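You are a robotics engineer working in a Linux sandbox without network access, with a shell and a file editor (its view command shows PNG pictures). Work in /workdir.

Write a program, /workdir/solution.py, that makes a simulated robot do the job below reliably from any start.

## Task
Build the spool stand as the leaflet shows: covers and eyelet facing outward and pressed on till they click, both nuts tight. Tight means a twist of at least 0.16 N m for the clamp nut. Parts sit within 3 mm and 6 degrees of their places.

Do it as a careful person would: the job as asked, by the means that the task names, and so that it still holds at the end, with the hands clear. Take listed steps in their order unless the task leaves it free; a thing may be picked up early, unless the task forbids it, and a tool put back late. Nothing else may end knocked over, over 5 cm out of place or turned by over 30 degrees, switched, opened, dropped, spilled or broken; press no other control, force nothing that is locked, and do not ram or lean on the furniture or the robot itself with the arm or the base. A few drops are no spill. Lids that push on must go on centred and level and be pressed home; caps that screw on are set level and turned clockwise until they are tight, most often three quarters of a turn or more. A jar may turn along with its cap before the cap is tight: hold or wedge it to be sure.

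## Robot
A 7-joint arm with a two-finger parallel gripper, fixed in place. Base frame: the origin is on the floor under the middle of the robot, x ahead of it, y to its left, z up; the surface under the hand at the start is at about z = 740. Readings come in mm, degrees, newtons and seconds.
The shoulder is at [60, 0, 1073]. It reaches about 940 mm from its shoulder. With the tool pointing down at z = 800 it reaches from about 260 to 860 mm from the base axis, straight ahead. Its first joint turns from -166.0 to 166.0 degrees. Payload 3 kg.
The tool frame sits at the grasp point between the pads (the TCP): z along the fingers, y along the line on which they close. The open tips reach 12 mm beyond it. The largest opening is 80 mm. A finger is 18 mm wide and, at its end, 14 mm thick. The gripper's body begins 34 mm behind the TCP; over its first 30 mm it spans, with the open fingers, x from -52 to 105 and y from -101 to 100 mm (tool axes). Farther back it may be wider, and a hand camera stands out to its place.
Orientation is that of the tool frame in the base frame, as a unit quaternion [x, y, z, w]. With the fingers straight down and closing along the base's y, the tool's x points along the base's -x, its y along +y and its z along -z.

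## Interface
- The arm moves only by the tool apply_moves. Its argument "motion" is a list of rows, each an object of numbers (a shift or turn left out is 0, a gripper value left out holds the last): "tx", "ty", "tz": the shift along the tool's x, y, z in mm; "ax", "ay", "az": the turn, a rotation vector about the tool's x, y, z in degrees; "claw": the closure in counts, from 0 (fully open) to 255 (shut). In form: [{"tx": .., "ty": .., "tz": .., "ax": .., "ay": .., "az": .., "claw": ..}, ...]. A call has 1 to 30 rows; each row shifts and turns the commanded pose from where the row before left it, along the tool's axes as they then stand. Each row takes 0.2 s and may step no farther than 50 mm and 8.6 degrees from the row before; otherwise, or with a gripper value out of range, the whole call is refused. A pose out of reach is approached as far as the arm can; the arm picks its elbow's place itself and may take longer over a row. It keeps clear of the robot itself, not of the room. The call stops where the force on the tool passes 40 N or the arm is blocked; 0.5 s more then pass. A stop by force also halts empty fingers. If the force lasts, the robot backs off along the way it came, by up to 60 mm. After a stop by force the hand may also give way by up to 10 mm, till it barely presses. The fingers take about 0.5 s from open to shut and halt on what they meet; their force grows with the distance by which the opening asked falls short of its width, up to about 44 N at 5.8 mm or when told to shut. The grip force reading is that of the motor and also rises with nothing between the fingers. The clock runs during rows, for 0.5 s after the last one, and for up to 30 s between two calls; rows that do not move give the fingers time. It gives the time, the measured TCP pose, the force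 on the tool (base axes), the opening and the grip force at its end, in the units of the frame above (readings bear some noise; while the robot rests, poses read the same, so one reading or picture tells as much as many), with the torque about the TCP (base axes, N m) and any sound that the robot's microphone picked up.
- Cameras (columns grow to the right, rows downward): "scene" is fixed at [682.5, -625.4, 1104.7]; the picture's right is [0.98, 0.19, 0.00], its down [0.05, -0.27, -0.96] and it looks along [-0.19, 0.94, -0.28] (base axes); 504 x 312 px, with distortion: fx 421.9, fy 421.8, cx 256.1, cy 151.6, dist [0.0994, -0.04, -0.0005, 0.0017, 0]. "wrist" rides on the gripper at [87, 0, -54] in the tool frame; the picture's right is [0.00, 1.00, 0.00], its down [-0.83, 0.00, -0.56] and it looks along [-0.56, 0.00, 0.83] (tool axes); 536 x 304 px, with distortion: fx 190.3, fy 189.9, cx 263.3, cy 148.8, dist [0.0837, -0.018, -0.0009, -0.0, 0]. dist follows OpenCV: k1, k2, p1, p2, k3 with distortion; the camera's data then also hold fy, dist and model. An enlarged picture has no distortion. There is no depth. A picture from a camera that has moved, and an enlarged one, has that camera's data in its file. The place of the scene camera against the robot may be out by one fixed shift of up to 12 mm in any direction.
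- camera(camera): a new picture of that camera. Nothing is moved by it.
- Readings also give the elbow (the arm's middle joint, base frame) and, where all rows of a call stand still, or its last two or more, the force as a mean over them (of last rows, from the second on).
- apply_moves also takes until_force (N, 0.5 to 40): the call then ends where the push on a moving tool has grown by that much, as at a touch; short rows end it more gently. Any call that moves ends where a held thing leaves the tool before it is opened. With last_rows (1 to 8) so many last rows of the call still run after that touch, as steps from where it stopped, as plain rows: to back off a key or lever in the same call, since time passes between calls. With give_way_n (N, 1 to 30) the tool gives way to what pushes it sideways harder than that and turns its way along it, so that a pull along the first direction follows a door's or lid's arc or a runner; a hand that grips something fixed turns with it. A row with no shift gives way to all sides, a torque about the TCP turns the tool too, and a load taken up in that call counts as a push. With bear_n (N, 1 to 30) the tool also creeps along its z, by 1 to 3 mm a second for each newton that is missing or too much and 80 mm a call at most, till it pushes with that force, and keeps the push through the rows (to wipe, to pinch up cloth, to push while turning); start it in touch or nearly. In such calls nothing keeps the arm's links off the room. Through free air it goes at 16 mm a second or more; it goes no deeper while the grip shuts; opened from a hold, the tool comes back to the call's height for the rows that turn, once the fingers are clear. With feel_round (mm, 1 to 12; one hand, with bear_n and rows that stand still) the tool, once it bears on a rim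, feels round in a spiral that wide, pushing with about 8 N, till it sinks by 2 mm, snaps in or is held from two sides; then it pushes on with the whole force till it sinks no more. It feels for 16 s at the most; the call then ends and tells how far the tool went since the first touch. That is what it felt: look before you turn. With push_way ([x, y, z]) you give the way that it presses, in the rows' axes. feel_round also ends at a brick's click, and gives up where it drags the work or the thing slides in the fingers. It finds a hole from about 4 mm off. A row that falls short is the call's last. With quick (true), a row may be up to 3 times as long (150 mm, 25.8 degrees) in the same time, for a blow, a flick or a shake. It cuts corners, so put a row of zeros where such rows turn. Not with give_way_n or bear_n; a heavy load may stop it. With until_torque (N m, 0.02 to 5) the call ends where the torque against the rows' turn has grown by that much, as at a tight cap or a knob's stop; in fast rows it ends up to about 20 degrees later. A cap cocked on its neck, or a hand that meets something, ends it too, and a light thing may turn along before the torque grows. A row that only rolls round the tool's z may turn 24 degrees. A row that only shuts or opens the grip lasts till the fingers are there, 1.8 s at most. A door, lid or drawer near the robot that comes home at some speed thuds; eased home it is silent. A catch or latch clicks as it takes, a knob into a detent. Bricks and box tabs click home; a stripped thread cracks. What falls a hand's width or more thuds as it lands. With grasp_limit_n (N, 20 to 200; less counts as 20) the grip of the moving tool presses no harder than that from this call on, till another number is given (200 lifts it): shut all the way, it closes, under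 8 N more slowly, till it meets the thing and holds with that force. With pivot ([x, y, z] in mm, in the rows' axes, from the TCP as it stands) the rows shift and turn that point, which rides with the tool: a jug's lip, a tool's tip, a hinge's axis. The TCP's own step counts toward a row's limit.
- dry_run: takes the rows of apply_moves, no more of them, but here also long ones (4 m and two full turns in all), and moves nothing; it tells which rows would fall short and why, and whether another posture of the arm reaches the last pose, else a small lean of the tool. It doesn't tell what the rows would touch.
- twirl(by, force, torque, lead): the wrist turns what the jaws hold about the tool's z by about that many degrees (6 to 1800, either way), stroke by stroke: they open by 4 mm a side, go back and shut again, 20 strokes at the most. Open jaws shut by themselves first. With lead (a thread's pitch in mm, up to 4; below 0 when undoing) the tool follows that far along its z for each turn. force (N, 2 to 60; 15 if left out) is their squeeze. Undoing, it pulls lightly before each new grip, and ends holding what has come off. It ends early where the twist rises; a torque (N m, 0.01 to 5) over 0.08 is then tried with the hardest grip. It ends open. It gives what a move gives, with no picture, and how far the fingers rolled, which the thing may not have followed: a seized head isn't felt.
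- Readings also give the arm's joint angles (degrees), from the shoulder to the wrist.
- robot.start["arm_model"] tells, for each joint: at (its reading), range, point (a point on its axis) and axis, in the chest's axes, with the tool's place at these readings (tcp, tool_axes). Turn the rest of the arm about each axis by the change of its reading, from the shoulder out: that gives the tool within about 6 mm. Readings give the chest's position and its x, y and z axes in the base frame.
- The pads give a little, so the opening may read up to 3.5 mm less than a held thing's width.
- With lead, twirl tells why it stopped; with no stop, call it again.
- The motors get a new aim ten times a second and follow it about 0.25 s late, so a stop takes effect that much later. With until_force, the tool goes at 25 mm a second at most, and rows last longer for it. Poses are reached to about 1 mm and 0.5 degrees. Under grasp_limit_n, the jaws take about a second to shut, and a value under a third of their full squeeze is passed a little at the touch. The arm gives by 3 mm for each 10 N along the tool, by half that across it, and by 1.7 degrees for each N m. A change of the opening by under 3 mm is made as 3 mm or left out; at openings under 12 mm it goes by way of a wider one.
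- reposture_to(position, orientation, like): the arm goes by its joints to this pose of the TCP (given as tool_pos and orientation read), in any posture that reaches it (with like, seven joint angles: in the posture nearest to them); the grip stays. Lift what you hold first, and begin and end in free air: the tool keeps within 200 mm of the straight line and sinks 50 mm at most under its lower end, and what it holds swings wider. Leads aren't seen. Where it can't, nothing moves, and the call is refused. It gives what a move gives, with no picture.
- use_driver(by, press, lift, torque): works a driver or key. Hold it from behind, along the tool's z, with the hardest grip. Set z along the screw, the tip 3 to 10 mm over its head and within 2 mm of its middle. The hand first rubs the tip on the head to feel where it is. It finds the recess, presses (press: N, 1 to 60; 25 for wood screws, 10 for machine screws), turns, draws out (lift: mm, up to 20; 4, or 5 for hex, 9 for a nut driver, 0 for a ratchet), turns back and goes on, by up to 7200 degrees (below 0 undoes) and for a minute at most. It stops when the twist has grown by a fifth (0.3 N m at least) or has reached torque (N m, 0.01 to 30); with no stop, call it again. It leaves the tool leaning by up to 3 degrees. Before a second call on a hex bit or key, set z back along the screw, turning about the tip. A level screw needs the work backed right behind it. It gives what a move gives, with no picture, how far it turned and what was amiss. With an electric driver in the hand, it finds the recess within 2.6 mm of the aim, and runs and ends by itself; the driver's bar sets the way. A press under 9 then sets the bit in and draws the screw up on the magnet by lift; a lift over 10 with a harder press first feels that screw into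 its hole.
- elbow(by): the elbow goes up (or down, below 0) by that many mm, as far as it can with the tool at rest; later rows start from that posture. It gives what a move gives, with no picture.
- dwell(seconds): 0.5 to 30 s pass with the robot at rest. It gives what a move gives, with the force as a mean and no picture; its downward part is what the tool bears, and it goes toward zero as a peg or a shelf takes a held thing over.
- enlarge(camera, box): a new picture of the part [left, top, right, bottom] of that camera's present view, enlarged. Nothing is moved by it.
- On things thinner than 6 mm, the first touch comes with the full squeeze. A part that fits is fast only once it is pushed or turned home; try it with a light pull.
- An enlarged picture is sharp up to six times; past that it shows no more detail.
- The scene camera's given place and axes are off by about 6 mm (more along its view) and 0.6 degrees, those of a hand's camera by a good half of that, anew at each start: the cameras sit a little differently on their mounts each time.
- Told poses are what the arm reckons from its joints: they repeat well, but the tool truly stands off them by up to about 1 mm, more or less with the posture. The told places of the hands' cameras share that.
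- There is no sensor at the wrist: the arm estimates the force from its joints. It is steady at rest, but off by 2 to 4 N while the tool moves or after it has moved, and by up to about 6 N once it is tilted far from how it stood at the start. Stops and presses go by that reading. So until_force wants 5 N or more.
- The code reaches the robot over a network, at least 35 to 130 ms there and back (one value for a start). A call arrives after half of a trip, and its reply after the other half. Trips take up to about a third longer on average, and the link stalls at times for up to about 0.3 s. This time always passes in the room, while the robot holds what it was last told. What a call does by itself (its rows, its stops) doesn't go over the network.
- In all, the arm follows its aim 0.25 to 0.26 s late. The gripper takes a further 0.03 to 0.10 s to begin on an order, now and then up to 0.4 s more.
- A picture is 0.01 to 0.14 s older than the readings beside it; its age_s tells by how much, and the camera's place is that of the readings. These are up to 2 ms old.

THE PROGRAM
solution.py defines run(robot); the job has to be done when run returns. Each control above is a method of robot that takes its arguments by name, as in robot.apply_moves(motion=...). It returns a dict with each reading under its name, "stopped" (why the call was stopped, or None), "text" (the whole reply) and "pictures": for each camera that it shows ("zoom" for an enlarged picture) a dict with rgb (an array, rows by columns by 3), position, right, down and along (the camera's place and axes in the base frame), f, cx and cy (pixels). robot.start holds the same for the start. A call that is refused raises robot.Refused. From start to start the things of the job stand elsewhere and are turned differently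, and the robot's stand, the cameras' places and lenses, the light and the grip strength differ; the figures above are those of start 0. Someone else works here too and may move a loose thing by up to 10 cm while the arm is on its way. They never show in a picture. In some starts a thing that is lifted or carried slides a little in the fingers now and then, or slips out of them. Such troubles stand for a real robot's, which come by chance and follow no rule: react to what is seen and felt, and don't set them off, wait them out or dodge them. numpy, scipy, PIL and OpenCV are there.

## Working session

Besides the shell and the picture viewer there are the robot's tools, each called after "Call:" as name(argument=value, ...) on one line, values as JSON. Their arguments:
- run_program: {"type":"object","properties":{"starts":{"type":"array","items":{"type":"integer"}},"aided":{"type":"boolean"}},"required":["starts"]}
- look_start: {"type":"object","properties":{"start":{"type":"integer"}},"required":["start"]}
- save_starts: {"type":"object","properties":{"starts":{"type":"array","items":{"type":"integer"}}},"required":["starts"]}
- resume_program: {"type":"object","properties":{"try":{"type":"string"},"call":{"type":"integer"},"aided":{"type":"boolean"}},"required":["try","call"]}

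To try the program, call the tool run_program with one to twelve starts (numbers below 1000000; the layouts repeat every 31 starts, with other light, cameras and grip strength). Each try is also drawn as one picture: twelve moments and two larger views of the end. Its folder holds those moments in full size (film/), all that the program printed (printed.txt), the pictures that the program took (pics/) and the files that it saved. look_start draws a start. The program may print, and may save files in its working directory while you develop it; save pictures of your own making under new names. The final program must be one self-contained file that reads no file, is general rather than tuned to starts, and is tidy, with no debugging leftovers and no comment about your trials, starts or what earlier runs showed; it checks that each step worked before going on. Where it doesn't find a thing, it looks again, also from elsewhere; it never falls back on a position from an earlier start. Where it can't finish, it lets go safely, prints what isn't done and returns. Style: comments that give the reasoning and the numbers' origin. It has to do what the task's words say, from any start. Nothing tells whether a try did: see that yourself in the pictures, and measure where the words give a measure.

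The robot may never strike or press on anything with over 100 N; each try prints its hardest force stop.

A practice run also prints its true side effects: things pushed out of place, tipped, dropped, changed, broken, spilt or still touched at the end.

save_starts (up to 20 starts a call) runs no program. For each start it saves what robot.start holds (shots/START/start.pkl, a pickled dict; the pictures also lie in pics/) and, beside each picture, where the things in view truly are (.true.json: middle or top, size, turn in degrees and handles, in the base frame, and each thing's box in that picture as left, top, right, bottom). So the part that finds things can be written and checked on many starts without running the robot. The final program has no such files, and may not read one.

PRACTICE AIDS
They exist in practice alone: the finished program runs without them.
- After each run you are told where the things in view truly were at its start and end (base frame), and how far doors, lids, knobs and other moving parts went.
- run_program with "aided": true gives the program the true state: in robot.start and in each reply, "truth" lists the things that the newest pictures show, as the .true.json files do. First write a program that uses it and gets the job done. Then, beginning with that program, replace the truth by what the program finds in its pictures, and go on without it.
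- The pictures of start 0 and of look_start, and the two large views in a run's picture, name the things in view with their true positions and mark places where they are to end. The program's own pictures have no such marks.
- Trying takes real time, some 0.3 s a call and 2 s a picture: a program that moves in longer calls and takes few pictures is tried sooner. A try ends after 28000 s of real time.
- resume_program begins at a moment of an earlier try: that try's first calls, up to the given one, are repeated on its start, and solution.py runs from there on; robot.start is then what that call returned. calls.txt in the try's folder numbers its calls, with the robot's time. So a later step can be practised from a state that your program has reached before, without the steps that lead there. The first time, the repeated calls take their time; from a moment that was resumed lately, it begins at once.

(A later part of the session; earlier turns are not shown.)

```bash
cd /workdir; ls runs | tail -30; cat dev/j_job.py
```

```text
052_start323
052_start324
052_start325
052_start326
052_start327
052_start328
052_start329
052_start330
052_start331
052_start332
052_start333
054_start327
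055_start327
056_start327
057_start327
058_start327
059_start327
060_start327
061_start334
061_start335
061_start337
061_start338
061_start339
061_start340
061_start341
061_start342
061_start343
061_start344
061_start354
061_start358
from i_hand import *  # build:drop


# ---------------------------------------------------------------- the leaflet's steps

PLAY = 2.5    # degrees by which a rail or the guide can tip either way in its socket


class Seat:
    """A place in the stand.

    host: the seat of the part that carries it, or None on the base. local: the part's pose there.
    way, depth: the direction in the part's frame along which it goes in, and how far.
    short: how far before the seat it halts under a light push. finish: what then makes it fast.
    """

    def __init__(self, kind, host, local, way, depth, short=0.0, finish=None):
        self.kind = next(k for k in KINDS if k.name == kind)
        self.host, self.local, self.way, self.depth = host, local, way, depth
        self.short, self.finish = short, finish
        self.part, self.done, self.misses = None, False, 0


class Builder(Hand):
    def __init__(self, robot):
        super().__init__(robot)
        sides = (1, -1)
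        rails = [Seat("rail", None, pose(axes(y=Z, z=s * X), (s * 21.4, 0, PLATE)), -Y, 12)
                 for s in sides]
        # The pads are wider than a bearing and meet the rail just before it does.
        bearings = [Seat("bearing", rail, pose(p=(s * PIN_X, PIN_Y, 5.15)), -Z, 12.85, 1.5)
                    for rail in rails for s in sides]
        # A cover is squeezed near its middle, where the rail is thick enough to back it.
        press_cover = functools.partial(self.squeeze, point=(15, 27, 9.3), thick=18.5)
        covers = [Seat("cover", rail, pose(p=(0, 12.4, 13.25)), -Z, 4.75, 1.5, press_cover)
                  for rail in rails]
        bar = Seat("bar", None, pose(p=SHOULDER * Z), -Z, STUD_TOP - SHOULDER)
        # The thread takes when a nut is 6 mm above the bar.
        nuts = [Seat("nut", None, pose(p=(s * POST_X, 0, SHOULDER + 8)), -Z, 12, 6, self.tighten)
                for s in sides]
        guide = Seat("guide", None, pose(axes(y=Z, z=-Y), (0, SOCKET_Y + 5, PLATE)), -Y, 12)
        press_eyelet = functools.partial(self.squeeze, point=(0, 48, 9.2), thick=19)
        eyelet = Seat("eyelet", guide, pose(p=(0, 45, 2.9)), -Z, 7.1, 1.5, press_eyelet)
        self.seats = rails + bearings + covers + [bar] + nuts + [guide, eyelet]
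        self.leeway = 40    # mm that the base may be slid, well within the 5 cm that the task allows
        # A picture on which a fit breaks down is a setback like any other.
        self.troubles = Setback, robot.Refused, cv2.error, ValueError, IndexError

    def build(self):
        """Fills the seats in the leaflet's order, going back to any that a part has left."""
        setbacks = collections.Counter()
        while seat := next((s for s in self.seats if not s.done), None):
            step = seat if self.surveyed else "survey"
            try:
                if step is seat:
                    MARK(self, seat)  # build:dev
                    self.fill(seat)
                else:
                    self.survey()
            except self.troubles as trouble:
                print(f"Setback at {self.arm.reply['t']:.0f} s, with the {seat.kind.name} next: {trouble}")
                LOG('SETBACK', repr(__import__('sys').exc_info()[1]) if isinstance(__import__('sys').exc_info()[1], Setback) else 'BUG ' + __import__('traceback').format_exc()[-900:])  # build:dev
                setbacks[step] += 1
                if setbacks[step] == (10 if step is seat else 3):
                    raise
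                with contextlib.suppress(*self.troubles):
                    self.recover()

    def withdraw(self):
        """Sets down whatever is still held, and lifts the hand clear."""
        def set_down():
            if self.held:
                self.put_away()

        def last_resort():
            if self.held:
                self.arm.nudge((TABLE - self.arm.place[2]) * Z, step=5, until_force=6)
                self.let_go()

        def lift():
            self.arm.nudge(max(0, TABLE + 160 - self.arm.place[2]) * Z, step=20)

        self.bumped = False
        for step in (self.recover, set_down, self.get_out, last_resort, lift):
            with contextlib.suppress(*self.troubles):
                step()

    def fill(self, seat):
        if not self.held and not any(s.part for s in self.seats):
            self.draw_base_near()
        if seat.part is None and not self.has_fallen_in(seat):
            if seat.kind.name == "cover" and not self.held:
                self.check_bearings(seat)
            self.insert(seat)
        if seat.finish:
            seat.finish(seat)
        self.confirm([seat])
        seat.done = True

    def has_fallen_in(self, seat):
        """Whether a part that was lost right over its seat has dropped into it."""
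        kind, home = seat.kind, shifted(self.home(seat), seat.short * Z)
        middle, lost = apply(home, kind.shape.middle), self.last_seen.get(kind)
        if seat.host or self.held or lost is None or np.linalg.norm((lost - middle)[:2]) > 10:
            return False
        self.look_down_on(middle, 170)
        view = self.close_up(apply(home, kind.shape.hull), 10)
        T, quality = fit(kind.shape, home, [view], (1, 1, 1, 1, 1, 1), (2, 1.5, 1, 0.7, 0.5), self.screens())
        LOG('  fallen in?', round(quality, 2), (T[:3, 3] - home[:3, 3]).round(1))  # build:dev
        if quality < 0.7 or np.linalg.norm(apply(T, kind.shape.middle) - middle) > 2:
            return False
        seat.part = Part(kind, T)
        seat.part.seat = inverse(self.base) @ T
        self.parts.append(seat.part)
        del self.last_seen[kind]
        return True

    def check_bearings(self, seat):
        """Once a cover has clicked on there is no getting at them. A fallen one may hide them."""
        if seat.kind in self.last_seen:
            self.search(seat.kind)
        if any(map(self.on_stand, self.loose(seat.kind))):
            self.fetch(seat.kind, self.home(seat)[None])
        self.confirm([s for s in self.seats if s.host is seat.host and s.done])

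    def draw_base_near(self):
        """Slides the base by its near post, if the arm could hardly reach over the far one."""
        arm = self.arm
        posts = np.array([self.base @ pose(DOWN, (s * POST_X, 0, 26)) for s in (1, -1)])
        spare = arm.reach.posture(posts)[0]
        if spare.min() > 25 or self.leeway < 5:
            return
        way = level(arm.reach.shoulder - posts[spare.argmin(), :3, 3])
        tools = np.array([posts[spare.argmax()] @ pose(turn(Z, a)) for a in (0, 180)])
        hold = inverse(self.base) @ tools[self.planner().hand_cost(tools).argmin()]
        self.travel(shifted(self.base @ hold, 55 * Z), 24)
        self.locate_base(self.base[:3, 3])
        self.approach(self.base @ hold, -Z, (24, 0))
        arm.jaws(0)
        before = arm.place
        # It slides at about 8 N.
        arm.nudge(way * min(self.leeway, 38 - spare.min()), step=4, until_force=25)
        self.leeway -= np.linalg.norm(arm.place - before)
        self.place_base(shifted(self.base, (arm.place - before) * (1, 1, 0)))
        arm.jaws(24)
        self.way_out = [arm.place + 50 * Z]
        self.get_out()
        self.find_base_again()

    # ---- where things belong

    def home(self, seat, lean=0.0):
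        """The part's pose in its seat, with the rail or guide that carries it leaning inward."""
        return (self.leaning(seat.host, lean) if seat.host else self.base) @ seat.local

    def leaning(self, seat, lean):
        """A rail or guide tipped inward in its socket, about the middle of its foot."""
        T = seat.part.pose
        return turned(T, turn(-T[:3, 0], lean - np.degrees(np.arcsin(T[2, 2]))), apply(T, 5 * Y))

    def locate_host(self, seat):
        """Looks at the base, and at the rail or guide, which have play in their sockets."""
        view = self.locate_base(self.home(seat)[:3, 3])
        if seat.host:
            part = seat.host.part
            T, quality = best_fit(part.shape, [self.leaning(seat.host, a) for a in (-PLAY, 0, PLAY)],
                                  [view], (0.4, 0.15, 0.7, 1.5, 0.5, 0.3), (1.5, 1, 0.7, 0.5),
                                  self.screens(part), part.pose[:3, :3])
            LOG('  host', round(quality, 2), (apply(inverse(part.pose) @ T, seat.local[:3, 3]) - seat.local[:3, 3]).round(2), rotation_vector((inverse(self.home(seat.host)) @ T)[:3, :3]).round(1))  # build:dev
            SHOW('host', view, [(part.shape, T), (BASE, self.base)], self.screens(part))  # build:dev
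            KEEP('host', view, kind=part.kind.name, T=T, base=self.base, tool=self.arm.pose, opening=self.arm.opening)  # build:dev
            if quality < 0.3:
                seat.host.done = False
                raise Setback(f"the {part.kind.name} isn't in its place")
            part.pose, part.seat = T, inverse(self.base) @ T
        return view

    def confirm(self, seats):
        """Looks whether these parts, all on one side, are in their seats; in doubt, from elsewhere."""
        if self.held:
            self.put_away()
        middle = np.mean([apply(self.home(s), s.kind.shape.middle) for s in seats], axis=0)
        # An end of the bar or a nut shows from any side, the others best from outside.
        faced = seats[0].kind.built_up is Y
        out = self.home(seats[0])[:3, 2] if faced else -middle
        asides = np.arange(-80, 81, 20) if faced else np.arange(-180, 180, 20)
        tools = np.array([pose(upright(heading(-out) + a), (*middle[:2], TABLE + 100)) for a in asides])
        cost = (self.planner().hand_cost(tools) + faced * (asides / 50) ** 2
                + [swing(T, self.arm.pose) / 200 for T in tools])
        for _ in range(2):
            self.travel(tools[cost.argmin()], 80)
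            cost += 20 * (abs(wrap(asides - asides[cost.argmin()])) < 40)
            self.locate_host(seats[0])
            # A bearing that is still on its pin gets pushed home by the cover.
            astray = {seat: off for seat in seats
                      if (off := self.sight(seat)) > (7 if seat.kind.name == "bearing" else 2.5)}
            if not (seats := list(astray)):
                return
        for seat, off in astray.items():
            seat.done = False
            if np.isinf(off) or not seat.finish:
                self.vacate(seat)
        raise Setback(f"the {seats[0].kind.name} isn't in its seat")

    def sight(self, seat):
        """How far a part is seen to be from its seat; infinite if it isn't seen at all."""
        part, shape = seat.part, seat.kind.shape
        home = seat.host.part.pose @ seat.local if seat.host else self.home(seat)
        way = home[:3, :3] @ seat.way
        view = self.close_up(apply(home, shape.hull), 10)
        fits = [fit(shape, shifted(home, -out * way), [view], (0.5, 0.5, 0.5, 1.5, 1, 1),
                    (1.5, 1, 0.7, 0.5), self.screens(part), home[:3, :3])
                for out in np.arange(0, seat.depth, 2)]
        offs = [np.linalg.norm(apply(T, shape.middle) - apply(home, shape.middle)) for T, _ in fits]
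        # The arm has felt it go in, so a place farther out has to fit clearly better.
        best = np.argmax([quality - 0.12 * (off > 2.5) for (_, quality), off in zip(fits, offs)])
        T, quality = fits[best]
        LOG('  confirm', seat.kind.name, round(quality, 2), (apply(inverse(home) @ T, shape.middle) - shape.middle).round(1), rotation_vector((inverse(home) @ T)[:3, :3]).round(1))  # build:dev
        SHOW('confirm', view, [(shape, T)], self.screens(part))  # build:dev
        KEEP('confirm', view, kind=part.kind.name, T=T, home=home, tool=self.arm.pose, opening=self.arm.opening)  # build:dev
        # A rail is dark, and so are its shadows, which leaves few of its edges to be found.
        if quality < (0.3 if shape is RAIL else 0.4):
            return np.inf
        part.pose, part.seat = T, inverse(self.base) @ T
        return offs[best]

    def vacate(self, seat):
        for other in self.seats:
            if other.part and other.host is seat:
                self.vacate(other)
        self.forget(seat.part)
        seat.part, seat.done = None, False

    # ---- building in

    def insert(self, seat):
        """Fetches a part, slides it in as far as it goes under a light push, and lets go."""
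        arm, kind = self.arm, seat.kind
        spins = [pose(turn(Z, a)) for a in range(0, 360, 15 if kind.name == "nut" else 360)]
        goals = self.home(seat) @ np.array(spins)
        part = self.fetch(kind, goals)
        spin = spins[self.planner(part).hand_cost(goals @ self.grasp.tool, 2).argmin()]
        way = self.home(seat)[:3, :3] @ seat.way
        self.travel(shifted(self.home(seat) @ spin @ self.grasp.tool, 42 * Z - (seat.depth + 4) * way))
        self.inspect()
        if not self.grasp.final:
            raise Setback(f"the {kind.name} has slid in the fingers")
        self.locate_host(seat)
        # A rail tips a little before its socket holds it, so its parts come at that lean.
        home = self.home(seat, 0 if kind.name == "eyelet" else PLAY)
        tool, way = home @ spin @ self.grasp.tool, home[:3, :3] @ seat.way
        # Over a rim, there is room for the 4 to 5 mm by which a part may slide down in the fingers.
        before = shifted(tool, -(seat.depth + (3 if seat.host else 6)) * way)
        self.approach(shifted(before, -way), -Z, (12, 3, 0))
        if not arm.settle(before, 0.4):
            raise Setback(arm.reply["stopped"])
        self.way_out.insert(0, arm.place)
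        LOG('  before', ((arm.place - tool[:3, 3]) @ tool[:3, :3]).round(2), rotation_vector(arm.pose[:3, :3] @ tool[:3, :3].T).round(2), arm.joints)  # build:dev
        enter = self.plug_in if kind.name == "eyelet" else self.slide_on if seat.host else self.lower_in
        if not enter(seat, tool, way):
            seat.misses += 1
            # A second miss suggests that the part doesn't lie in the fingers as it seems to.
            self.grasp.known = seat.misses % 2 == 1
            raise Setback(f"the {kind.name} didn't go in")
        self.let_go()
        seat.part = part
        part.pose = shifted(self.home(seat), -seat.short * way)
        part.seat = inverse(self.base) @ part.pose

    def lower_in(self, seat, tool, way):
        """Lowers the held part into a socket or over a stud; whether it got there."""
        left = self.creep(shifted(tool, 3 * way), way, 4, slack=3 + seat.short + 2) - 3
        LOG('  left', round(left, 2), round(self.push, 1))  # build:dev
        self.ease(way)
        return left < seat.short + 2.5

    def slide_on(self, seat, tool, way):
        """Slides the held part onto a rail; whether it got there.

        The rail leans away under the lightest push. It is let back upright before the fingers
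        open, or it would spring back and throw the part off.
        """
        arm, height = self.arm, self.held.middle[2] - TABLE - PLATE - 5
        across = np.cross(way, Z)
        for aside in (0 * Z, -Z, Z, across, -across):
            aim = shifted(tool, 0.9 * aside)
            if aside.any():
                self.line_up(seat, aim, way)
            left = self.creep(shifted(aim, 1.5 * way), way, 3.5) - 1.5
            # What the tool has gone beyond the part's halt, the rail has leaned.
            felt = PLAY + np.degrees((seat.short - left) / height)
            seen, gap = self.gap(seat)
            LOG('  left', round(left, 2), round(self.push, 1), 'felt', round(felt, 1), 'seen', round(seen, 1), 'gap', round(gap, 1))  # build:dev
            # A bearing that is more than half on stays there, and the cover takes it home.
            if gap < (4.5 if seat.kind.name == "bearing" else seat.short + 1.7):
                goal, lean = arm.pose, max(felt, seen) - 1
                if seat.kind.name == "cover":
                    # By its two pins it holds the rail at its own lean, and may have lifted it.
                    # So both are turned upright together, about the rail's foot, and set down.
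                    foot = apply(seat.host.part.pose, 5 * Y)
                    goal = shifted(turned(goal, turn(across, PLAY), foot), -0.5 * Z)
                    lean = max(felt, seen) - PLAY
                arm.settle(shifted(goal, -height * np.radians(np.clip(lean, 0, 9)) * way), 0.4)
                self.carry()
                LOG('  eased', np.round(self.gap(seat), 1), self.arm.force)  # build:dev
                return True
        return False

    def plug_in(self, seat, tool, way):
        """Slides the held eyelet into the guide as far as its catch; whether it got there.

        It fits so closely that the guide keeps whatever lean the eyelet has, and would throw it
        out on springing back. So it goes in level, and is let go with the guide drawn upright.
        """
        arm, height = self.arm, self.held.middle[2] - TABLE - PLATE - 5
        across = np.cross(way, Z)
        # Too high it merely lifts the guide a little, too low it jams, so the aim errs upward.
        for aside in (0 * Z, Z, -Z, across, -across):
            aim = shifted(tool, 0.6 * Z + 0.8 * aside)
            self.line_up(seat, aim, way)
            left = self.creep(shifted(aim, (height * np.radians(PLAY) - 0.3) * way), way, 3)
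            LOG('  left', round(left, 2), round(self.push, 1), aside.round(1))  # build:dev
            if left < seat.short:
                arm.settle(shifted(aim, -(seat.short + 0.2) * way - Z), 0.3)
                self.carry()
                # Squashed pads would flick it as they part, so the grip is slackened first.
                arm.send([{"claw": 255}] + [{"tz": 0}] * 4, grasp_limit_n=20)
                arm.send([{"claw": arm.counts(arm.opening + 3.2)}] + [{"tz": 0}] * 3)
                return True
        return False

    def line_up(self, seat, aim, way):
        """Draws the held part straight back out, and sets it before aim."""
        start = shifted(aim, -(seat.depth + 2) * way)
        self.arm.nudge((start[:3, 3] - self.arm.place) @ way * way, step=2)
        self.arm.settle(start, 0.4)

    def gap(self, seat):
        """How far the rail leans inward, and how far the held part is from home on it."""
        host = seat.host.part
        view = self.close_up(np.vstack([apply(p.pose, p.shape.hull) for p in (host, self.held)]))
        starts = [self.leaning(seat.host, a) for a in range(-2, 15, 2)]
        T = best_fit(host.shape, starts, [view], (0.3, 0.15, 0.4, 1.2, 0.7, 0.3), (1, 0.7, 0.5),
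                     self.screens(host), host.pose[:3, :3])[0]
        SHOW('gap', view, [(host.shape, T), (self.held.shape, self.held.pose)], self.screens(host))  # build:dev
        middle = apply(inverse(T @ seat.local), self.held.middle) - seat.kind.shape.middle
        return np.degrees(np.arcsin(T[2, 2])), middle[2]

    def squeeze(self, seat, point, thick):
        """Presses a push fit home between the jaws: the stand is too light to push against.

        point: the TCP in the frame of the rail or guide. thick: the two together, once home.
        """
        def tools():
            T = seat.host.part.pose
            # Where the leaflet is near, the hand has to lean away from it a little.
            return np.array([pose(turn(T[:3, 0], -lean) @ axes(y=s * level(T[:3, 2]), z=-Z), apply(T, point))
                             for lean in (0, 5, 10) for s in (1, -1)])

        arm = self.arm
        cost = self.planner().hand_cost(tools(), 1) + np.repeat((0, 5, 10), 2)
        if np.isinf(cost).all():
            raise Setback(f"no room to press the {seat.kind.name} on")
        self.travel(shifted(tools()[cost.argmin()], 50 * Z), thick + 16)
        self.locate_host(seat)
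        self.approach(tools()[cost.argmin()], -Z, (10, 0))
        clicks = arm.clicks
        for opening in (thick + 7, thick + 3.5, thick, 0):
            squeezed = arm.jaws(opening)
            LOG('  squeeze', opening, arm.opening, arm.reply['grasp_force'], arm.force, arm.clicks)  # build:dev
        for opening in (thick + 4, thick + 12):
            arm.jaws(opening)
        self.get_out()
        if squeezed < thick - 3:
            self.vacate(seat)
            raise Setback(f"the {seat.kind.name} has fallen off")
        # With no click, it must have clicked already: the catch holds it 1.4 mm farther out.
        if arm.clicks > clicks or squeezed < thick + 0.6:
            return
        if seat.kind.name == "cover" and squeezed > thick + 2.3:
            # Off its pins it drops onto the plate, and the jaws have set it against the socket's wall.
            part, seat.part = seat.part, None
            part.pose, part.seat = self.home(seat.host) @ pose(p=18.5 * Z), None
            raise Setback("the cover has dropped off its pins")
        self.confirm([seat])
        raise Setback(f"the {seat.kind.name} didn't click")

    def tighten(self, seat):
        """Screws a nut down till the twist has thrice risen to 0.2 N m, a quarter over what is asked.

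        The reading is rough, so a last stroke follows in which the pads slip on the knurl under
        the hardest grip. That takes 0.2 to 0.3 N m, too little to harm the thread.
        """
        arm = self.arm
        # The tips stay 5 mm over the bar, and so clear the cover's slope as they come round.
        place = self.home(seat)[:3, 3] + (TIP + 5) * Z
        tools = np.array([pose(upright(-yaw), place) for yaw in range(0, 360, 5)])
        tools = tools[np.argsort(arm.reach.posture(tools)[3])]
        free = ndimage.label(self.planner(seat.part).hand_cost(tools) < 14)[0]
        arc = tools[free == np.bincount(free, minlength=2)[1:].argmax() + 1][1:-1]
        # A twirl may swing either way from where it begins, so that is the middle of the free arc.
        stroke = min(5 * (len(arc) // 2), 150)
        if stroke < 30:
            raise Setback("no room to turn the nut")
        self.travel(shifted(arc[len(arc) // 2], 25 * Z), 30)
        self.locate_base(place)
        start = pose(arc[len(arc) // 2][:3, :3], self.home(seat)[:3, 3] + (TIP + 5) * Z)
        self.approach(start, -Z, (8, 0))
        stops = 0
        # The nut needs five and a half turns; after nine, only slipping pads can be the reason.
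        for _ in range(9 * 360 // stroke):
            arm.settle(start, 0.5)
            if not 19 < arm.jaws(0) < 26:
                arm.jaws(32)
                self.vacate(seat)
                raise Setback("the nut isn't on its stud")
            # Its own sideways pull has centred the fingers on the nut.
            start[:2, 3] += 0.5 * (arm.place - start[:3, 3])[:2]
            if stops == 3:
                break
            arm.read(self.robot.twirl(by=stroke, force=15, torque=0.2, lead=1))
            stops += "twist" in str(arm.reply["stopped"])
            LOG('  twirl', stroke, arm.reply.get('fingers rolled'), arm.reply.get('strokes'), stops, arm.opening, arm.force, arm.place, arm.joints)  # build:dev
            arm.jaws(31)
            self.move(arm.sweep(arm.pose, start))
        arm.jaws(0)
        arm.send([{"az": 6.0}] * (min(stroke, 60) // 6) + [{"tz": 0}] * 2)
        LOG('  slip', arm.torque, arm.reply['grasp_force'])  # build:dev
        arm.jaws(31)
        self.get_out()
```

```bash
cd /workdir; cat dev/i_hand.py dev/k_run.py
```

```text
from h_cell import *  # build:drop


# ---------------------------------------------------------------- picking up and setting down

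GIVE = 0.4    # mm by which the arm gives for each newton, measured by pressing on a board


class Hand(Cell):
    """Takes parts, carries them and sets them down, and gets out again when that goes wrong."""

    def __init__(self, robot):
        super().__init__(robot)
        self.way_out = []    # the places that lead out of the tight place the fingers are in
        self.push = 0

    def planner(self, part=None):
        return Planner(self.arm.reach, self.heights(part), self.rests, self.boards)

    # ---- careful moves

    def approach(self, goal, way, legs):
        """Comes to goal along way, halting at these distances before it.

        Joints that keep turning one way lag evenly, so each leg makes up for the one before.
        """
        self.way_out.insert(0, self.arm.place)
        for left in legs:
            self.move([shifted(goal, -left * way)], step=4, until_force=9)

    def creep(self, goal, way, limit, step=1.2, slack=np.inf):
        """Goes along way to goal, or till the push reaches limit. Returns how far is left.

        The force is only read at rest, since it is off by up to 4 N while the arm moves.
        A push from the side shifts the aim, so that a part in a bore isn't strained. A part
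        that bears on a rim with more than slack to go is rubbed round in widening circles.
        """
        arm, aim = self.arm, goal[:3, 3].copy()
        arm.nudge(0.5 * way, still=3)
        zero, push, radii = arm.force, 0, [0.7, 1.0, 1.3, 1.7, 2.2]
        for _ in range(50):
            left = (aim - arm.place) @ way
            miss = aim - arm.place - left * way
            if left > slack and push > 2.8 and radii:
                LOG('   wiggle', round(left, 1), round(push, 1))  # build:dev
                self.rub(way, radii.pop(0), max(0, push - 3.5) * 0.25)
            elif left < 0.3 or push > limit:
                break
            else:
                arm.nudge(min(step, left + 0.3) * way + 0.3 * miss, still=3)
            self.check_hold()
            push = (zero - arm.force) @ way
            aside = arm.force - zero + push * way
            if np.linalg.norm(aside) > 1.8:
                aim += 0.07 * aside
            TRACE('   .', round((aim - arm.place) @ way, 1), miss.round(1), round(push, 1), aside.round(1))  # build:dev
        self.carry()
        self.push = push
        return (aim - arm.place) @ way

    def rub(self, way, radius, back=0.0):
        arm = self.arm
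        ring = circle((0, 0, 0), radius, 10) @ axes(x=np.cross(way, arm.pose[:3, 1]), z=way).T
        arm.follow([shifted(arm.pose, p - back * way) for p in [0 * way, *ring, ring[0], 0 * way]],
                   still=3)

    def ease(self, way):
        """Takes off all but 1 N of the push. Across the tool the arm gives half as much."""
        if self.push > 1.5:
            give = GIVE * (0.5 + 0.5 * abs(way @ self.arm.pose[:3, 2]))
            self.arm.nudge(-way * (self.push - 1) * give, still=1)
        self.carry()

    def get_out(self):
        """Goes back the way it came, giving up a leg on which something holds it."""
        for place in self.way_out:
            self.arm.nudge(place - self.arm.place, step=5, until_force=12)
        self.way_out = []
        self.carry()

    # ---- holding

    def check_hold(self):
        if self.held and not self.grasp.fits(self.arm.opening):
            raise Setback(f"the {self.held.kind.name} has slipped")

    def pick(self, part, T, grasp):
        """Takes a part as it lies at T, unless a last look shows that it needs a new plan."""
        arm = self.arm
        self.travel(stand_off(T @ grasp.tool), min(80, grasp.opening + 14))
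        # One that has fallen behind something is taken where it was seen from above.
        if not (self.locate(part) or self.is_hidden(part) or self.locate(part, 22)):
            self.phantoms += [part.middle] * bool(part.views)
            return self.forget(part)
        part.pose = min(part.kind.twins(part.pose), key=lambda P: swing(P, T))
        if np.linalg.norm(part.middle - apply(T, part.shape.middle)) > 5 or swing(part.pose, T) > 12:
            return
        if part.kind.round and abs(T[2, 2]) > 0.7:
            spin = signed_angle(part.pose[:3, 0], T[:3, 0], part.pose[:3, 2])
            part.pose = part.pose @ pose(turn(Z, spin))
        if np.isinf(self.planner(part).cost(part.pose[None], grasp, slack=1.5, risk=0)[0]):
            return
        tool = part.pose @ grasp.tool
        part.views, part.perch = [], part.pose
        part.shunned.append(grasp)
        self.move([shifted(tool, 8 * Z - 18 * tool[:3, 2])], step=8, opening=grasp.opening)
        self.approach(tool, tool[:3, 2], (19, 15, 11, 5, 0))
        if np.linalg.norm(arm.place - tool[:3, 3]) > 1.3:
            self.move([tool], step=4, until_force=9)
        if np.linalg.norm(arm.place - tool[:3, 3]) > 1.8:
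            raise Setback(f"the fingers met something at the {part.kind.name}")
        slip = inverse(tool) @ arm.pose
        arm.jaws(0)
        LOG('  grip', round(arm.opening - grasp.width, 1), arm.reply['grasp_force'], slip[:3, 3].round(2), rotation_vector(slip[:3, :3]).round(1), arm.force, arm.joints)  # build:dev
        if not grasp.known and arm.opening > 3:
            grasp.width = arm.opening + 1
        if not grasp.fits(arm.opening):
            arm.jaws(max(grasp.opening, arm.opening + 5))
            # After two misses the part is looked for anew, and a likeness here counts for less.
            if len(part.shunned) > 1:
                self.phantoms.append(part.middle)
                self.forget(part)
            raise Setback(f"the fingers missed the {part.kind.name}")
        # The pads set the part square and midway between them; the rest of the error stays.
        slip = pose(turn(Y, rotation_vector(slip[:3, :3])[1]), slip[:3, 3] * (1, 0, 1))
        self.held, self.grasp = part, grasp.slid(grasp.tool @ slip)
        self.way_out = []
        part.shunned.pop()
        self.move([shifted(arm.pose, 10 * Z)], step=4)
        self.move([shifted(arm.pose, 20 * Z)], still=1)
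        self.check_hold()

    def inspect(self):
        """Finds how the held part really lies in the fingers."""
        self.check_hold()
        part, tool = self.held, self.arm.pose
        view = self.close_up(apply(part.pose, part.shape.hull), 7)
        view.screens += [s for s in self.screens(part) if s[0] is not BASE and s[1][2, 3] < tool[2, 3]
                         and np.linalg.norm(s[1][:3, 3] - tool[:3, 3]) < 90]
        KEEP('inspect', view, kind=part.kind.name, T=part.pose, tool=tool, opening=self.arm.opening)  # build:dev
        T, quality = in_fingers(part.shape, part.pose, tool, view)
        SHOW('inspect', view, [(part.shape, T)])  # build:dev
        if quality < 0.3:
            self.grasp.known = False
            raise Setback(f"can't make out the {part.kind.name} in the hand")
        self.grasp = self.grasp.slid(inverse(right_way_round(part.kind, T, view)) @ tool)
        self.carry()

    def let_go(self):
        """Opens just enough, waits for a round part to stop rocking, and draws the fingers back."""
        arm, opening = self.arm, self.grasp.opening
        self.carry()
        self.held = self.grasp = None
        arm.send([{"claw": arm.counts(opening)}] + [{"tz": 0}] * 5, grasp_limit_n=200)
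        back = arm.place - 20 * arm.pose[:3, 2]
        self.way_out = [back, back + 25 * Z]
        self.get_out()

    def put_down(self, target):
        part = self.held
        self.travel(shifted(target @ self.grasp.tool, 28 * Z))
        part.perch = target
        self.inspect()
        if np.isinf(self.planner(part).cost(target[None], self.grasp, slack=1.5)[0]):
            LOG('  spot no longer suits')  # build:dev
            return
        tool = target @ self.grasp.tool
        self.approach(tool, -Z, (8, 2.5))
        self.creep(shifted(tool, -4 * Z), -Z, 2, 0.9)
        self.ease(-Z)
        LOG('  put', (part.pose[:3, 3] - target[:3, 3]).round(2), rotation_vector(part.pose[:3, :3] @ target[:3, :3].T).round(1), self.arm.joints)  # build:dev
        self.let_go()
        part.pose = shifted(target, (part.pose[:3, 3] - target[:3, 3]) * (1, 1, 0))

    def put_away(self):
        """Lowers the held part onto a board by feel, however it lies in the fingers."""
        part, meant = self.held, self.grasp.slid(self.grasp.intended)
        tool = self.planner(part).any_spot(part.kind, meant, part.pose) @ meant.tool
        # A part that has swung round between the pads hangs lower by up to half its length.
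        self.travel(shifted(tool, (15 + part.shape.radius) * Z))
        self.grasp.width = self.arm.opening + 1
        self.creep(shifted(tool, -1 * Z), -Z, 2, 1 + part.shape.radius / 50)
        self.ease(-Z)
        self.let_go()
        self.forget(part)

    def fetch(self, kind, goals):
        """Ends holding a part of the kind in a way that lets it be built in at one of the goals."""
        if self.held and not (self.held.kind is kind and self.grasp.known):
            self.put_away()
        part = self.held
        for _ in range(12):
            if part not in self.parts:
                if kind in self.last_seen or not self.loose(kind):
                    self.search(kind)
                if not self.loose(kind):
                    raise Setback(f"no {kind.name} in sight")
                # First one that is in the way or hasn't been seen since it fell, else the nearest.
                part = min(self.loose(kind), key=lambda p: (
                    len(p.shunned) - 3 * self.on_stand(p), bool(p.views),
                    np.linalg.norm(p.middle - goals[0][:3, 3])))
            try:
                T, grasp, onward = self.planner(part).plan(kind, part.pose, goals, part.shunned, self.grasp)
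            except Setback:
                # The part may lie otherwise than it seemed to.
                if self.held:
                    self.grasp.known = False
                else:
                    self.forget(part)
                raise
            LOG(' plan', kind.name, 'w', grasp.width, 'tcp', grasp.tool[:3, 3].round(1), 'z', grasp.tool[:3, 2].round(2), 'cam', (T @ grasp.tool)[2, 0].round(2), 'to', None if onward is None else (onward[:3, 3].round(), onward[2, :3].round()))  # build:dev
            if not self.held:
                self.pick(part, T, grasp)
            if self.held and onward is None:
                return part
            if self.held and self.grasp.known:
                self.put_down(onward)
            elif self.held:
                self.put_away()
        raise Setback(f"no good hold on the {kind.name}")

    def loose(self, kind):
        return [p for p in self.parts if p.kind is kind and p.seat is None]

    def recover(self):
        """After a setback: notes a part that has left the fingers, and gets them clear.

        If the hand was stopped by something, that may have been moved, so it looks there.
        """
        bumped, place = self.bumped, self.arm.place
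        if self.held and self.arm.opening < 2:
            self.carry()
            part, self.held, self.grasp = self.held, None, None
            # One that was lost just over its perch most likely lies there; the next pick looks.
            if np.linalg.norm(part.middle - apply(part.perch, part.shape.middle)) < 45:
                part.pose = part.perch
            else:
                self.forget(part)
        elif self.held and not self.grasp.fits(self.arm.opening):
            self.grasp.known = False
        elif not self.held and self.arm.opening > 2 and self.arm.reply["grasp_force"] > 5:
            self.arm.jaws(self.arm.opening + 7)
        self.get_out()
        self.bumped = False
        if bumped and self.parts:
            self.glance(place)
from j_job import *  # build:drop


def run(robot):
    builder = Builder(robot)
    try:
        builder.build()
    except Exception as trouble:
        print(f"Giving up: {trouble}")
    builder.withdraw()
    left = [seat.kind.name for seat in builder.seats if not seat.done]
    print("Not built in: " + ", ".join(left) if left else "The spool stand is built.")
```

```bash
cd /workdir; cat dev/g_plan.py
```

```text
from d_arm import *  # build:drop
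from f_kinds import *  # build:drop
from z_dev import LOG  # build:drop


# ---------------------------------------------------------------- room to move, and regrasps

class Heights:
    """The height of everything on the table, in cells of 2 mm."""

    CORNER = np.array([-200, -800])

    def __init__(self, z=None):
        self.z = np.full((750, 1000), TABLE, np.float32) if z is None else z.copy()

    def cells(self, points):
        index = ((points[..., :2] - self.CORNER) / 2 + 0.5).astype(int)
        return np.clip(index[..., 0], 0, 749), np.clip(index[..., 1], 0, 999)

    def at(self, points):
        return self.z[self.cells(points)]

    def add(self, shape, T):
        for corners in shape.corners:
            corners = apply(T, corners)
            (i0, i1), (j0, j1) = self.cells(np.array([corners.min(0), corners.max(0)]))
            xy = np.moveaxis(np.mgrid[i0:i1 + 1, j0:j1 + 1], 0, 2) * 2 + self.CORNER
            rim, faces = ConvexHull(corners[:, :2]).equations, ConvexHull(corners).equations
            faces = faces[faces[:, 2] > 0.2]
            top = (-(xy @ faces[:, :2].T + faces[:, 3]) / faces[:, 2]).min(2)
            top = np.where((xy @ rim[:, :2].T + rim[:, 2]).max(2) < 0.8, top, 0)
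            patch = self.z[i0:i1 + 1, j0:j1 + 1]
            patch[:] = np.maximum(patch, np.minimum(top, corners[:, 2].max()))

    def widened(self, cells):
        disc = cv2.getStructuringElement(cv2.MORPH_ELLIPSE, (2 * cells + 1,) * 2)
        return Heights(cv2.dilate(self.z, disc))

    def gaps(self, poses, points):
        """For each pose, the least height of its points over what lies under them."""
        least = [np.zeros(0)]
        for i in range(0, len(poses), 200):
            some = poses[i:i + 200]
            placed = points @ some[:, :3, :3].transpose(0, 2, 1) + some[:, None, :3, 3]
            least.append((placed[..., 2] - self.at(placed)).min(1))
        return np.concatenate(least)


def stand_off(tool):
    """Where the tool waits over a grasp: far enough back to look and to turn."""
    return shifted(tool, -18 * tool[..., :3, 2] + 27 * Z)


class Planner:
    """Finds the cheapest chain of picks and set-downs that ends with a part built in.

    The hand is too bulky to turn a part through a right angle at one lean, so such a part is
    picked up leaning one way, stood up leaning the other way, and taken anew from above.
    """

    def __init__(self, reach, heights, rests, boards):
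        self.reach, self.heights, self.boards = reach, heights, boards
        cluttered = Heights(np.maximum(heights.z, rests.z))
        # The tips may come within 2 mm of things, the hand's body within 6 mm. When a part is
        # taken from its rest, they have to reach in where that rest may be.
        self.near, self.near_rests, self.wide = heights.widened(1), cluttered.widened(1), cluttered.widened(3)
        self.spots = {}

    def hand_cost(self, tools, slack=0.0):
        """Grows as the hand's body comes near things and the arm near its limits.

        It is dear to pass under 3 mm over anything, and out of the question under 1 mm less slack.
        """
        strain = np.maximum(self.reach.strain(tools), self.reach.strain(
            np.array([stand_off(T) for T in tools]).reshape(-1, 4, 4)))
        gap = np.where(strain < 1.2 + 0.03 * slack, 99.0, -99)
        if len(tools):
            lowest = np.argsort(HAND_POINTS @ tools[0, 2, :3])
            for some in np.split(HAND_POINTS[lowest], [30]):
                ok = gap > 1 - slack
                gap[ok] = np.minimum(gap[ok], self.wide.gaps(tools[ok], some))
        cost = (3 * strain ** 2 + 60 * np.maximum(strain - 1, 0)
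                + 3 * np.exp(1 - np.maximum(gap, 0) / 3) + 5 * np.maximum(3 - gap, 0))
        return np.where(gap > 1 - slack, cost, np.inf)

    def cost(self, poses, grasp, slack=0.0, risk=None):
        """The same for a grasp on a part at each of the poses, the fingers included.

        risk: what it costs to reach in where a rest may be, if that is allowed at all.
        """
        tools = poses @ grasp.tool
        cost = np.where(tools[:, 2, 2] < -0.42, grasp.weakness + 0.5 * (1 + tools[:, 2, 2]), np.inf)
        ok = np.isfinite(cost)
        cost[ok] += self.hand_cost(tools[ok], slack)
        ok = np.isfinite(cost)
        tips = fingers(round(grasp.opening)).points
        gap = self.near_rests.gaps(tools[ok], tips)
        if risk is not None:
            cost[ok] += risk * (gap < 0)
            gap = self.near.gaps(tools[ok], tips)
        cost[ok] += np.where(gap > -0.3 - 0.4 * slack,
                             np.exp(0.7 - np.maximum(gap, -1)) + 10 * np.maximum(0.7 - gap, 0), np.inf)
        return cost

    def placements(self, kind, up):
        """Poses on free parts of the boards with the part's direction up on top, and their costs.

        Most lie near an edge, where the camera or the box behind it can hang below the board.
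        """
        if (key := (kind, *up)) not in self.spots:
            rng = np.random.default_rng(0)
            places = rng.uniform(-1, 1, (9000, 2)) * (130, 150)
            for i, half in enumerate((130, 150)):
                places[i::3, i] = np.sign(places[i::3, i]) * (half - rng.uniform(8, 40, 3000))
            rests = np.array([kind.resting(up, a, BOARD_THICK * Z) for a in range(0, 360, 10)])
            poses = rests[rng.integers(0, len(rests), len(places))]
            poses[:, :2, 3] += places
            # The part may overhang, if the middle 60 % of its feet and 8 mm round them don't.
            rest = kind.resting(up, 0, np.zeros(3))
            points = apply(rest, np.vstack([kind.shape.hull, kind.shape.points[::4]]))
            feet = 0.6 * points[points[:, 2] < (1 if np.max(kind.ups @ up) > 0.999 else np.inf)]
            feet = apply(inverse(rest), box(*np.sort(feet, axis=0)[[0, -1], :2].T, (0,)))
            outermost = abs(feet @ poses[:, :2, :3].transpose(0, 2, 1) + poses[:, None, :2, 3]).max(1)
            poses = np.vstack([board @ poses[(outermost < (122, 142)).all(1)] for board in self.boards])
            shadow = apply(inverse(rest), np.vstack([points[::4] * (0.5, 0.5, 0), points * (1, 1, 0)]))
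            for some in np.split(shadow, [12]):
                poses = poses[self.wide.gaps(poses, some) > -1]
            far = np.linalg.norm(poses[:, :2, 3] - self.reach.shoulder[:2], axis=1)
            keep = np.argsort(abs(far - 560) + rng.uniform(0, 400, len(far)))[:1500]
            self.spots[key] = poses[keep], 1 + (abs(far[keep] - 560) / 250) ** 2
        return self.spots[key]

    @staticmethod
    def detour(poses, T):
        """What it costs to carry a part to the other board: that way is long, and leads over the stand."""
        return 0.035 * np.maximum(np.linalg.norm(poses[:, :3, 3] - T[:3, 3], axis=1) - 220, 0)

    def plan(self, kind, T, goals, shunned=(), held=None):
        """The pose to take the part in, the grasp, and where to set it down.

        With no place to set it down, it is to be built in. goals: the poses that count as that.
        shunned: grasps that have failed. held: the grasp, if the part is in the hand already.
        """
        grasps, twins = kind.grasps + [held] * bool(held), np.array(kind.twins(T))
        if held:
            picks = np.array([[0 if g is held else np.inf] for g in grasps])
        else:
            raised = apply(T, kind.shape.hull)[:, 2].min() - TABLE - BOARD_THICK
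            risk = 0 if 0 < kind.rest < 2 * raised else 4
            picks = np.array([self.cost(twins, g, risk=risk) + 2 * shunned.count(g)
                              + 2 * sum(map(g.likeness, shunned)) for g in grasps])
        first = picks.min(1)
        # With the camera on the inner side, the part hides the place that it goes to.
        togo = np.array([self.hand_cost(goals @ g.tool).min() + 1.0 * (g.tool[2, 0] < -0.5)
                         if g.final else np.inf for g in grasps])
        if np.isinf(togo).all():
            raise Setback(f"no room for the hand at the {kind.name}'s seat")
        onward, best, tables = [None] * len(grasps), (np.inf,), {}
        for depth in range(4):
            i = (first + togo).argmin()
            if first[i] + togo[i] + 2 * depth < best[0]:
                best = (first[i] + togo[i] + 2 * depth, twins[picks[i].argmin()], grasps[i], onward[i])
            if best[0] < 5 + 6 * depth or depth == 3 or np.isinf(first).all():
                break
            before = togo.copy()
            for k, up in enumerate(kind.ups):
                suits = [j for j, g in enumerate(grasps) if -g.tool[:3, 2] @ up > 0.42]
                leads_on = [j for j in suits if np.isfinite(before[j])]
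                if not leads_on or k > 1 and T[2, :3] @ up < 0.5:
                    continue
                poses, value = self.placements(kind, up)
                for j in suits:
                    if (k, j) not in tables:
                        tables[k, j] = self.cost(poses, grasps[j])
                value = value + np.min([tables[k, j] + before[j] for j in leads_on], axis=0)
                value += self.detour(poses, T)
                for j in suits:
                    total = tables[k, j] + value
                    if len(total) and total.min() < togo[j]:
                        togo[j], onward[j] = total.min(), poses[total.argmin()]
        LOG(' cost', round(best[0], 1))  # build:dev
        if len(best) > 1:
            return best[1:]
        if held:
            return T, held, self.any_spot(kind, held, T)
        # No chain is seen to the end, so any pick will do that gets the part into the open.
        proper = [(twins[picks[i].argmin()], grasps[i]) for i in np.argsort(first)[:6] if first[i] < np.inf]
        for P, grasp in itertools.chain(proper, self.rescues(kind, T, shunned)):
            with contextlib.suppress(Setback):
                return P, grasp, self.any_spot(kind, grasp, P)
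        raise Setback(f"no way to take the {kind.name}")

    def rescues(self, kind, T, shunned):
        """For a part that has fallen awkwardly: any grasps that there is room for, the best first.

        It may turn as the fingers close, so how it is then held isn't known.
        """
        found = list(self.scoops(kind, T))
        for P in kind.twins(T)[::3 if kind.round and abs(T[2, 2]) > 0.7 else 1]:
            for width, gap, tools, weakness in kind.all_holds:
                cost = weakness + self.cost(P @ tools, Grasp(np.eye(4), width, gap), risk=4)
                found += [(cost[i], Grasp(inverse(T) @ P @ tools[i], width, gap))
                          for i in np.argsort(cost)[:30]]
        found = [(cost + sum(3 * np.exp(-swing(g.tool, grasp.tool) / 30) for g in shunned), grasp)
                 for cost, grasp in found if cost < np.inf]
        LOG(' rescues', len(found), sorted(round(f[0], 1) for f in found)[:3])  # build:dev
        grasps = (g for _, g in sorted(found, key=lambda f: f[0]) if not self.catches_more(T, g))
        for grasp in itertools.islice(grasps, 6):
            grasp.known = False
            yield T, grasp

    def catches_more(self, T, grasp):
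        """Whether something else, such as a post of the base, would be between the fingers."""
        between = box((-PAD, 0, PAD), np.linspace(-0.5, 0.5, 15) * grasp.width, (TIP - 3,))
        return self.heights.gaps((T @ grasp.tool)[None], between)[0] < -3

    def scoops(self, kind, T):
        """Grasps on whatever of a part the fingers get round, with their costs."""
        points, middle = apply(T, kind.shape.points), apply(T, kind.shape.middle)
        for yaw, lean, aside, rise in itertools.product(
                range(0, 360, 12), (0, -25, 25, -50, 50), (0, -4, 4, -7, 7), (1.5, 4)):
            R = upright(yaw) @ turn(Y, lean)
            tool = pose(R, middle - 6 * R[:, 2] + aside * level(R[:, 0]))
            tool[2, 3] = points[:, 2].min() + rise - (Grip.PAD @ R[2, ::2]).min()
            x, y, z = apply(inverse(tool), points).T
            y = y[(abs(x) < PAD + 2) & (z < TIP + 1)]
            if len(y) > 20 and np.ptp(y) < 70 and z.min() > -31:
                tool = shifted(tool, R[:, 1] * (y.min() + y.max()) / 2)
                grasp = Grasp(inverse(T) @ tool, np.ptp(y), 3, 4 + 0.15 * abs(aside) + 0.4 * rise)
                yield self.cost(T[None], grasp, risk=4)[0], grasp

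    def any_spot(self, kind, held, T):
        """The easiest way to set a held part down.

        If need be it ends a few mm short of the board, or as askew as it is at T.
        """
        suited = [up for up in kind.ups if -held.tool[:3, 2] @ up > 0.42]
        for ups, lift in itertools.product(filter(None, (suited, [T[2, :3]])), (0, 2, 4, 7, 11)):
            poses, value = map(np.concatenate, zip(*(self.placements(kind, up) for up in ups)))
            poses[:, 2, 3] += lift
            cost = self.cost(poses, held) + value + self.detour(poses, T)
            if np.isfinite(cost).any():
                return poses[cost.argmin()]
        raise Setback(f"no place to set the {kind.name} down")
```

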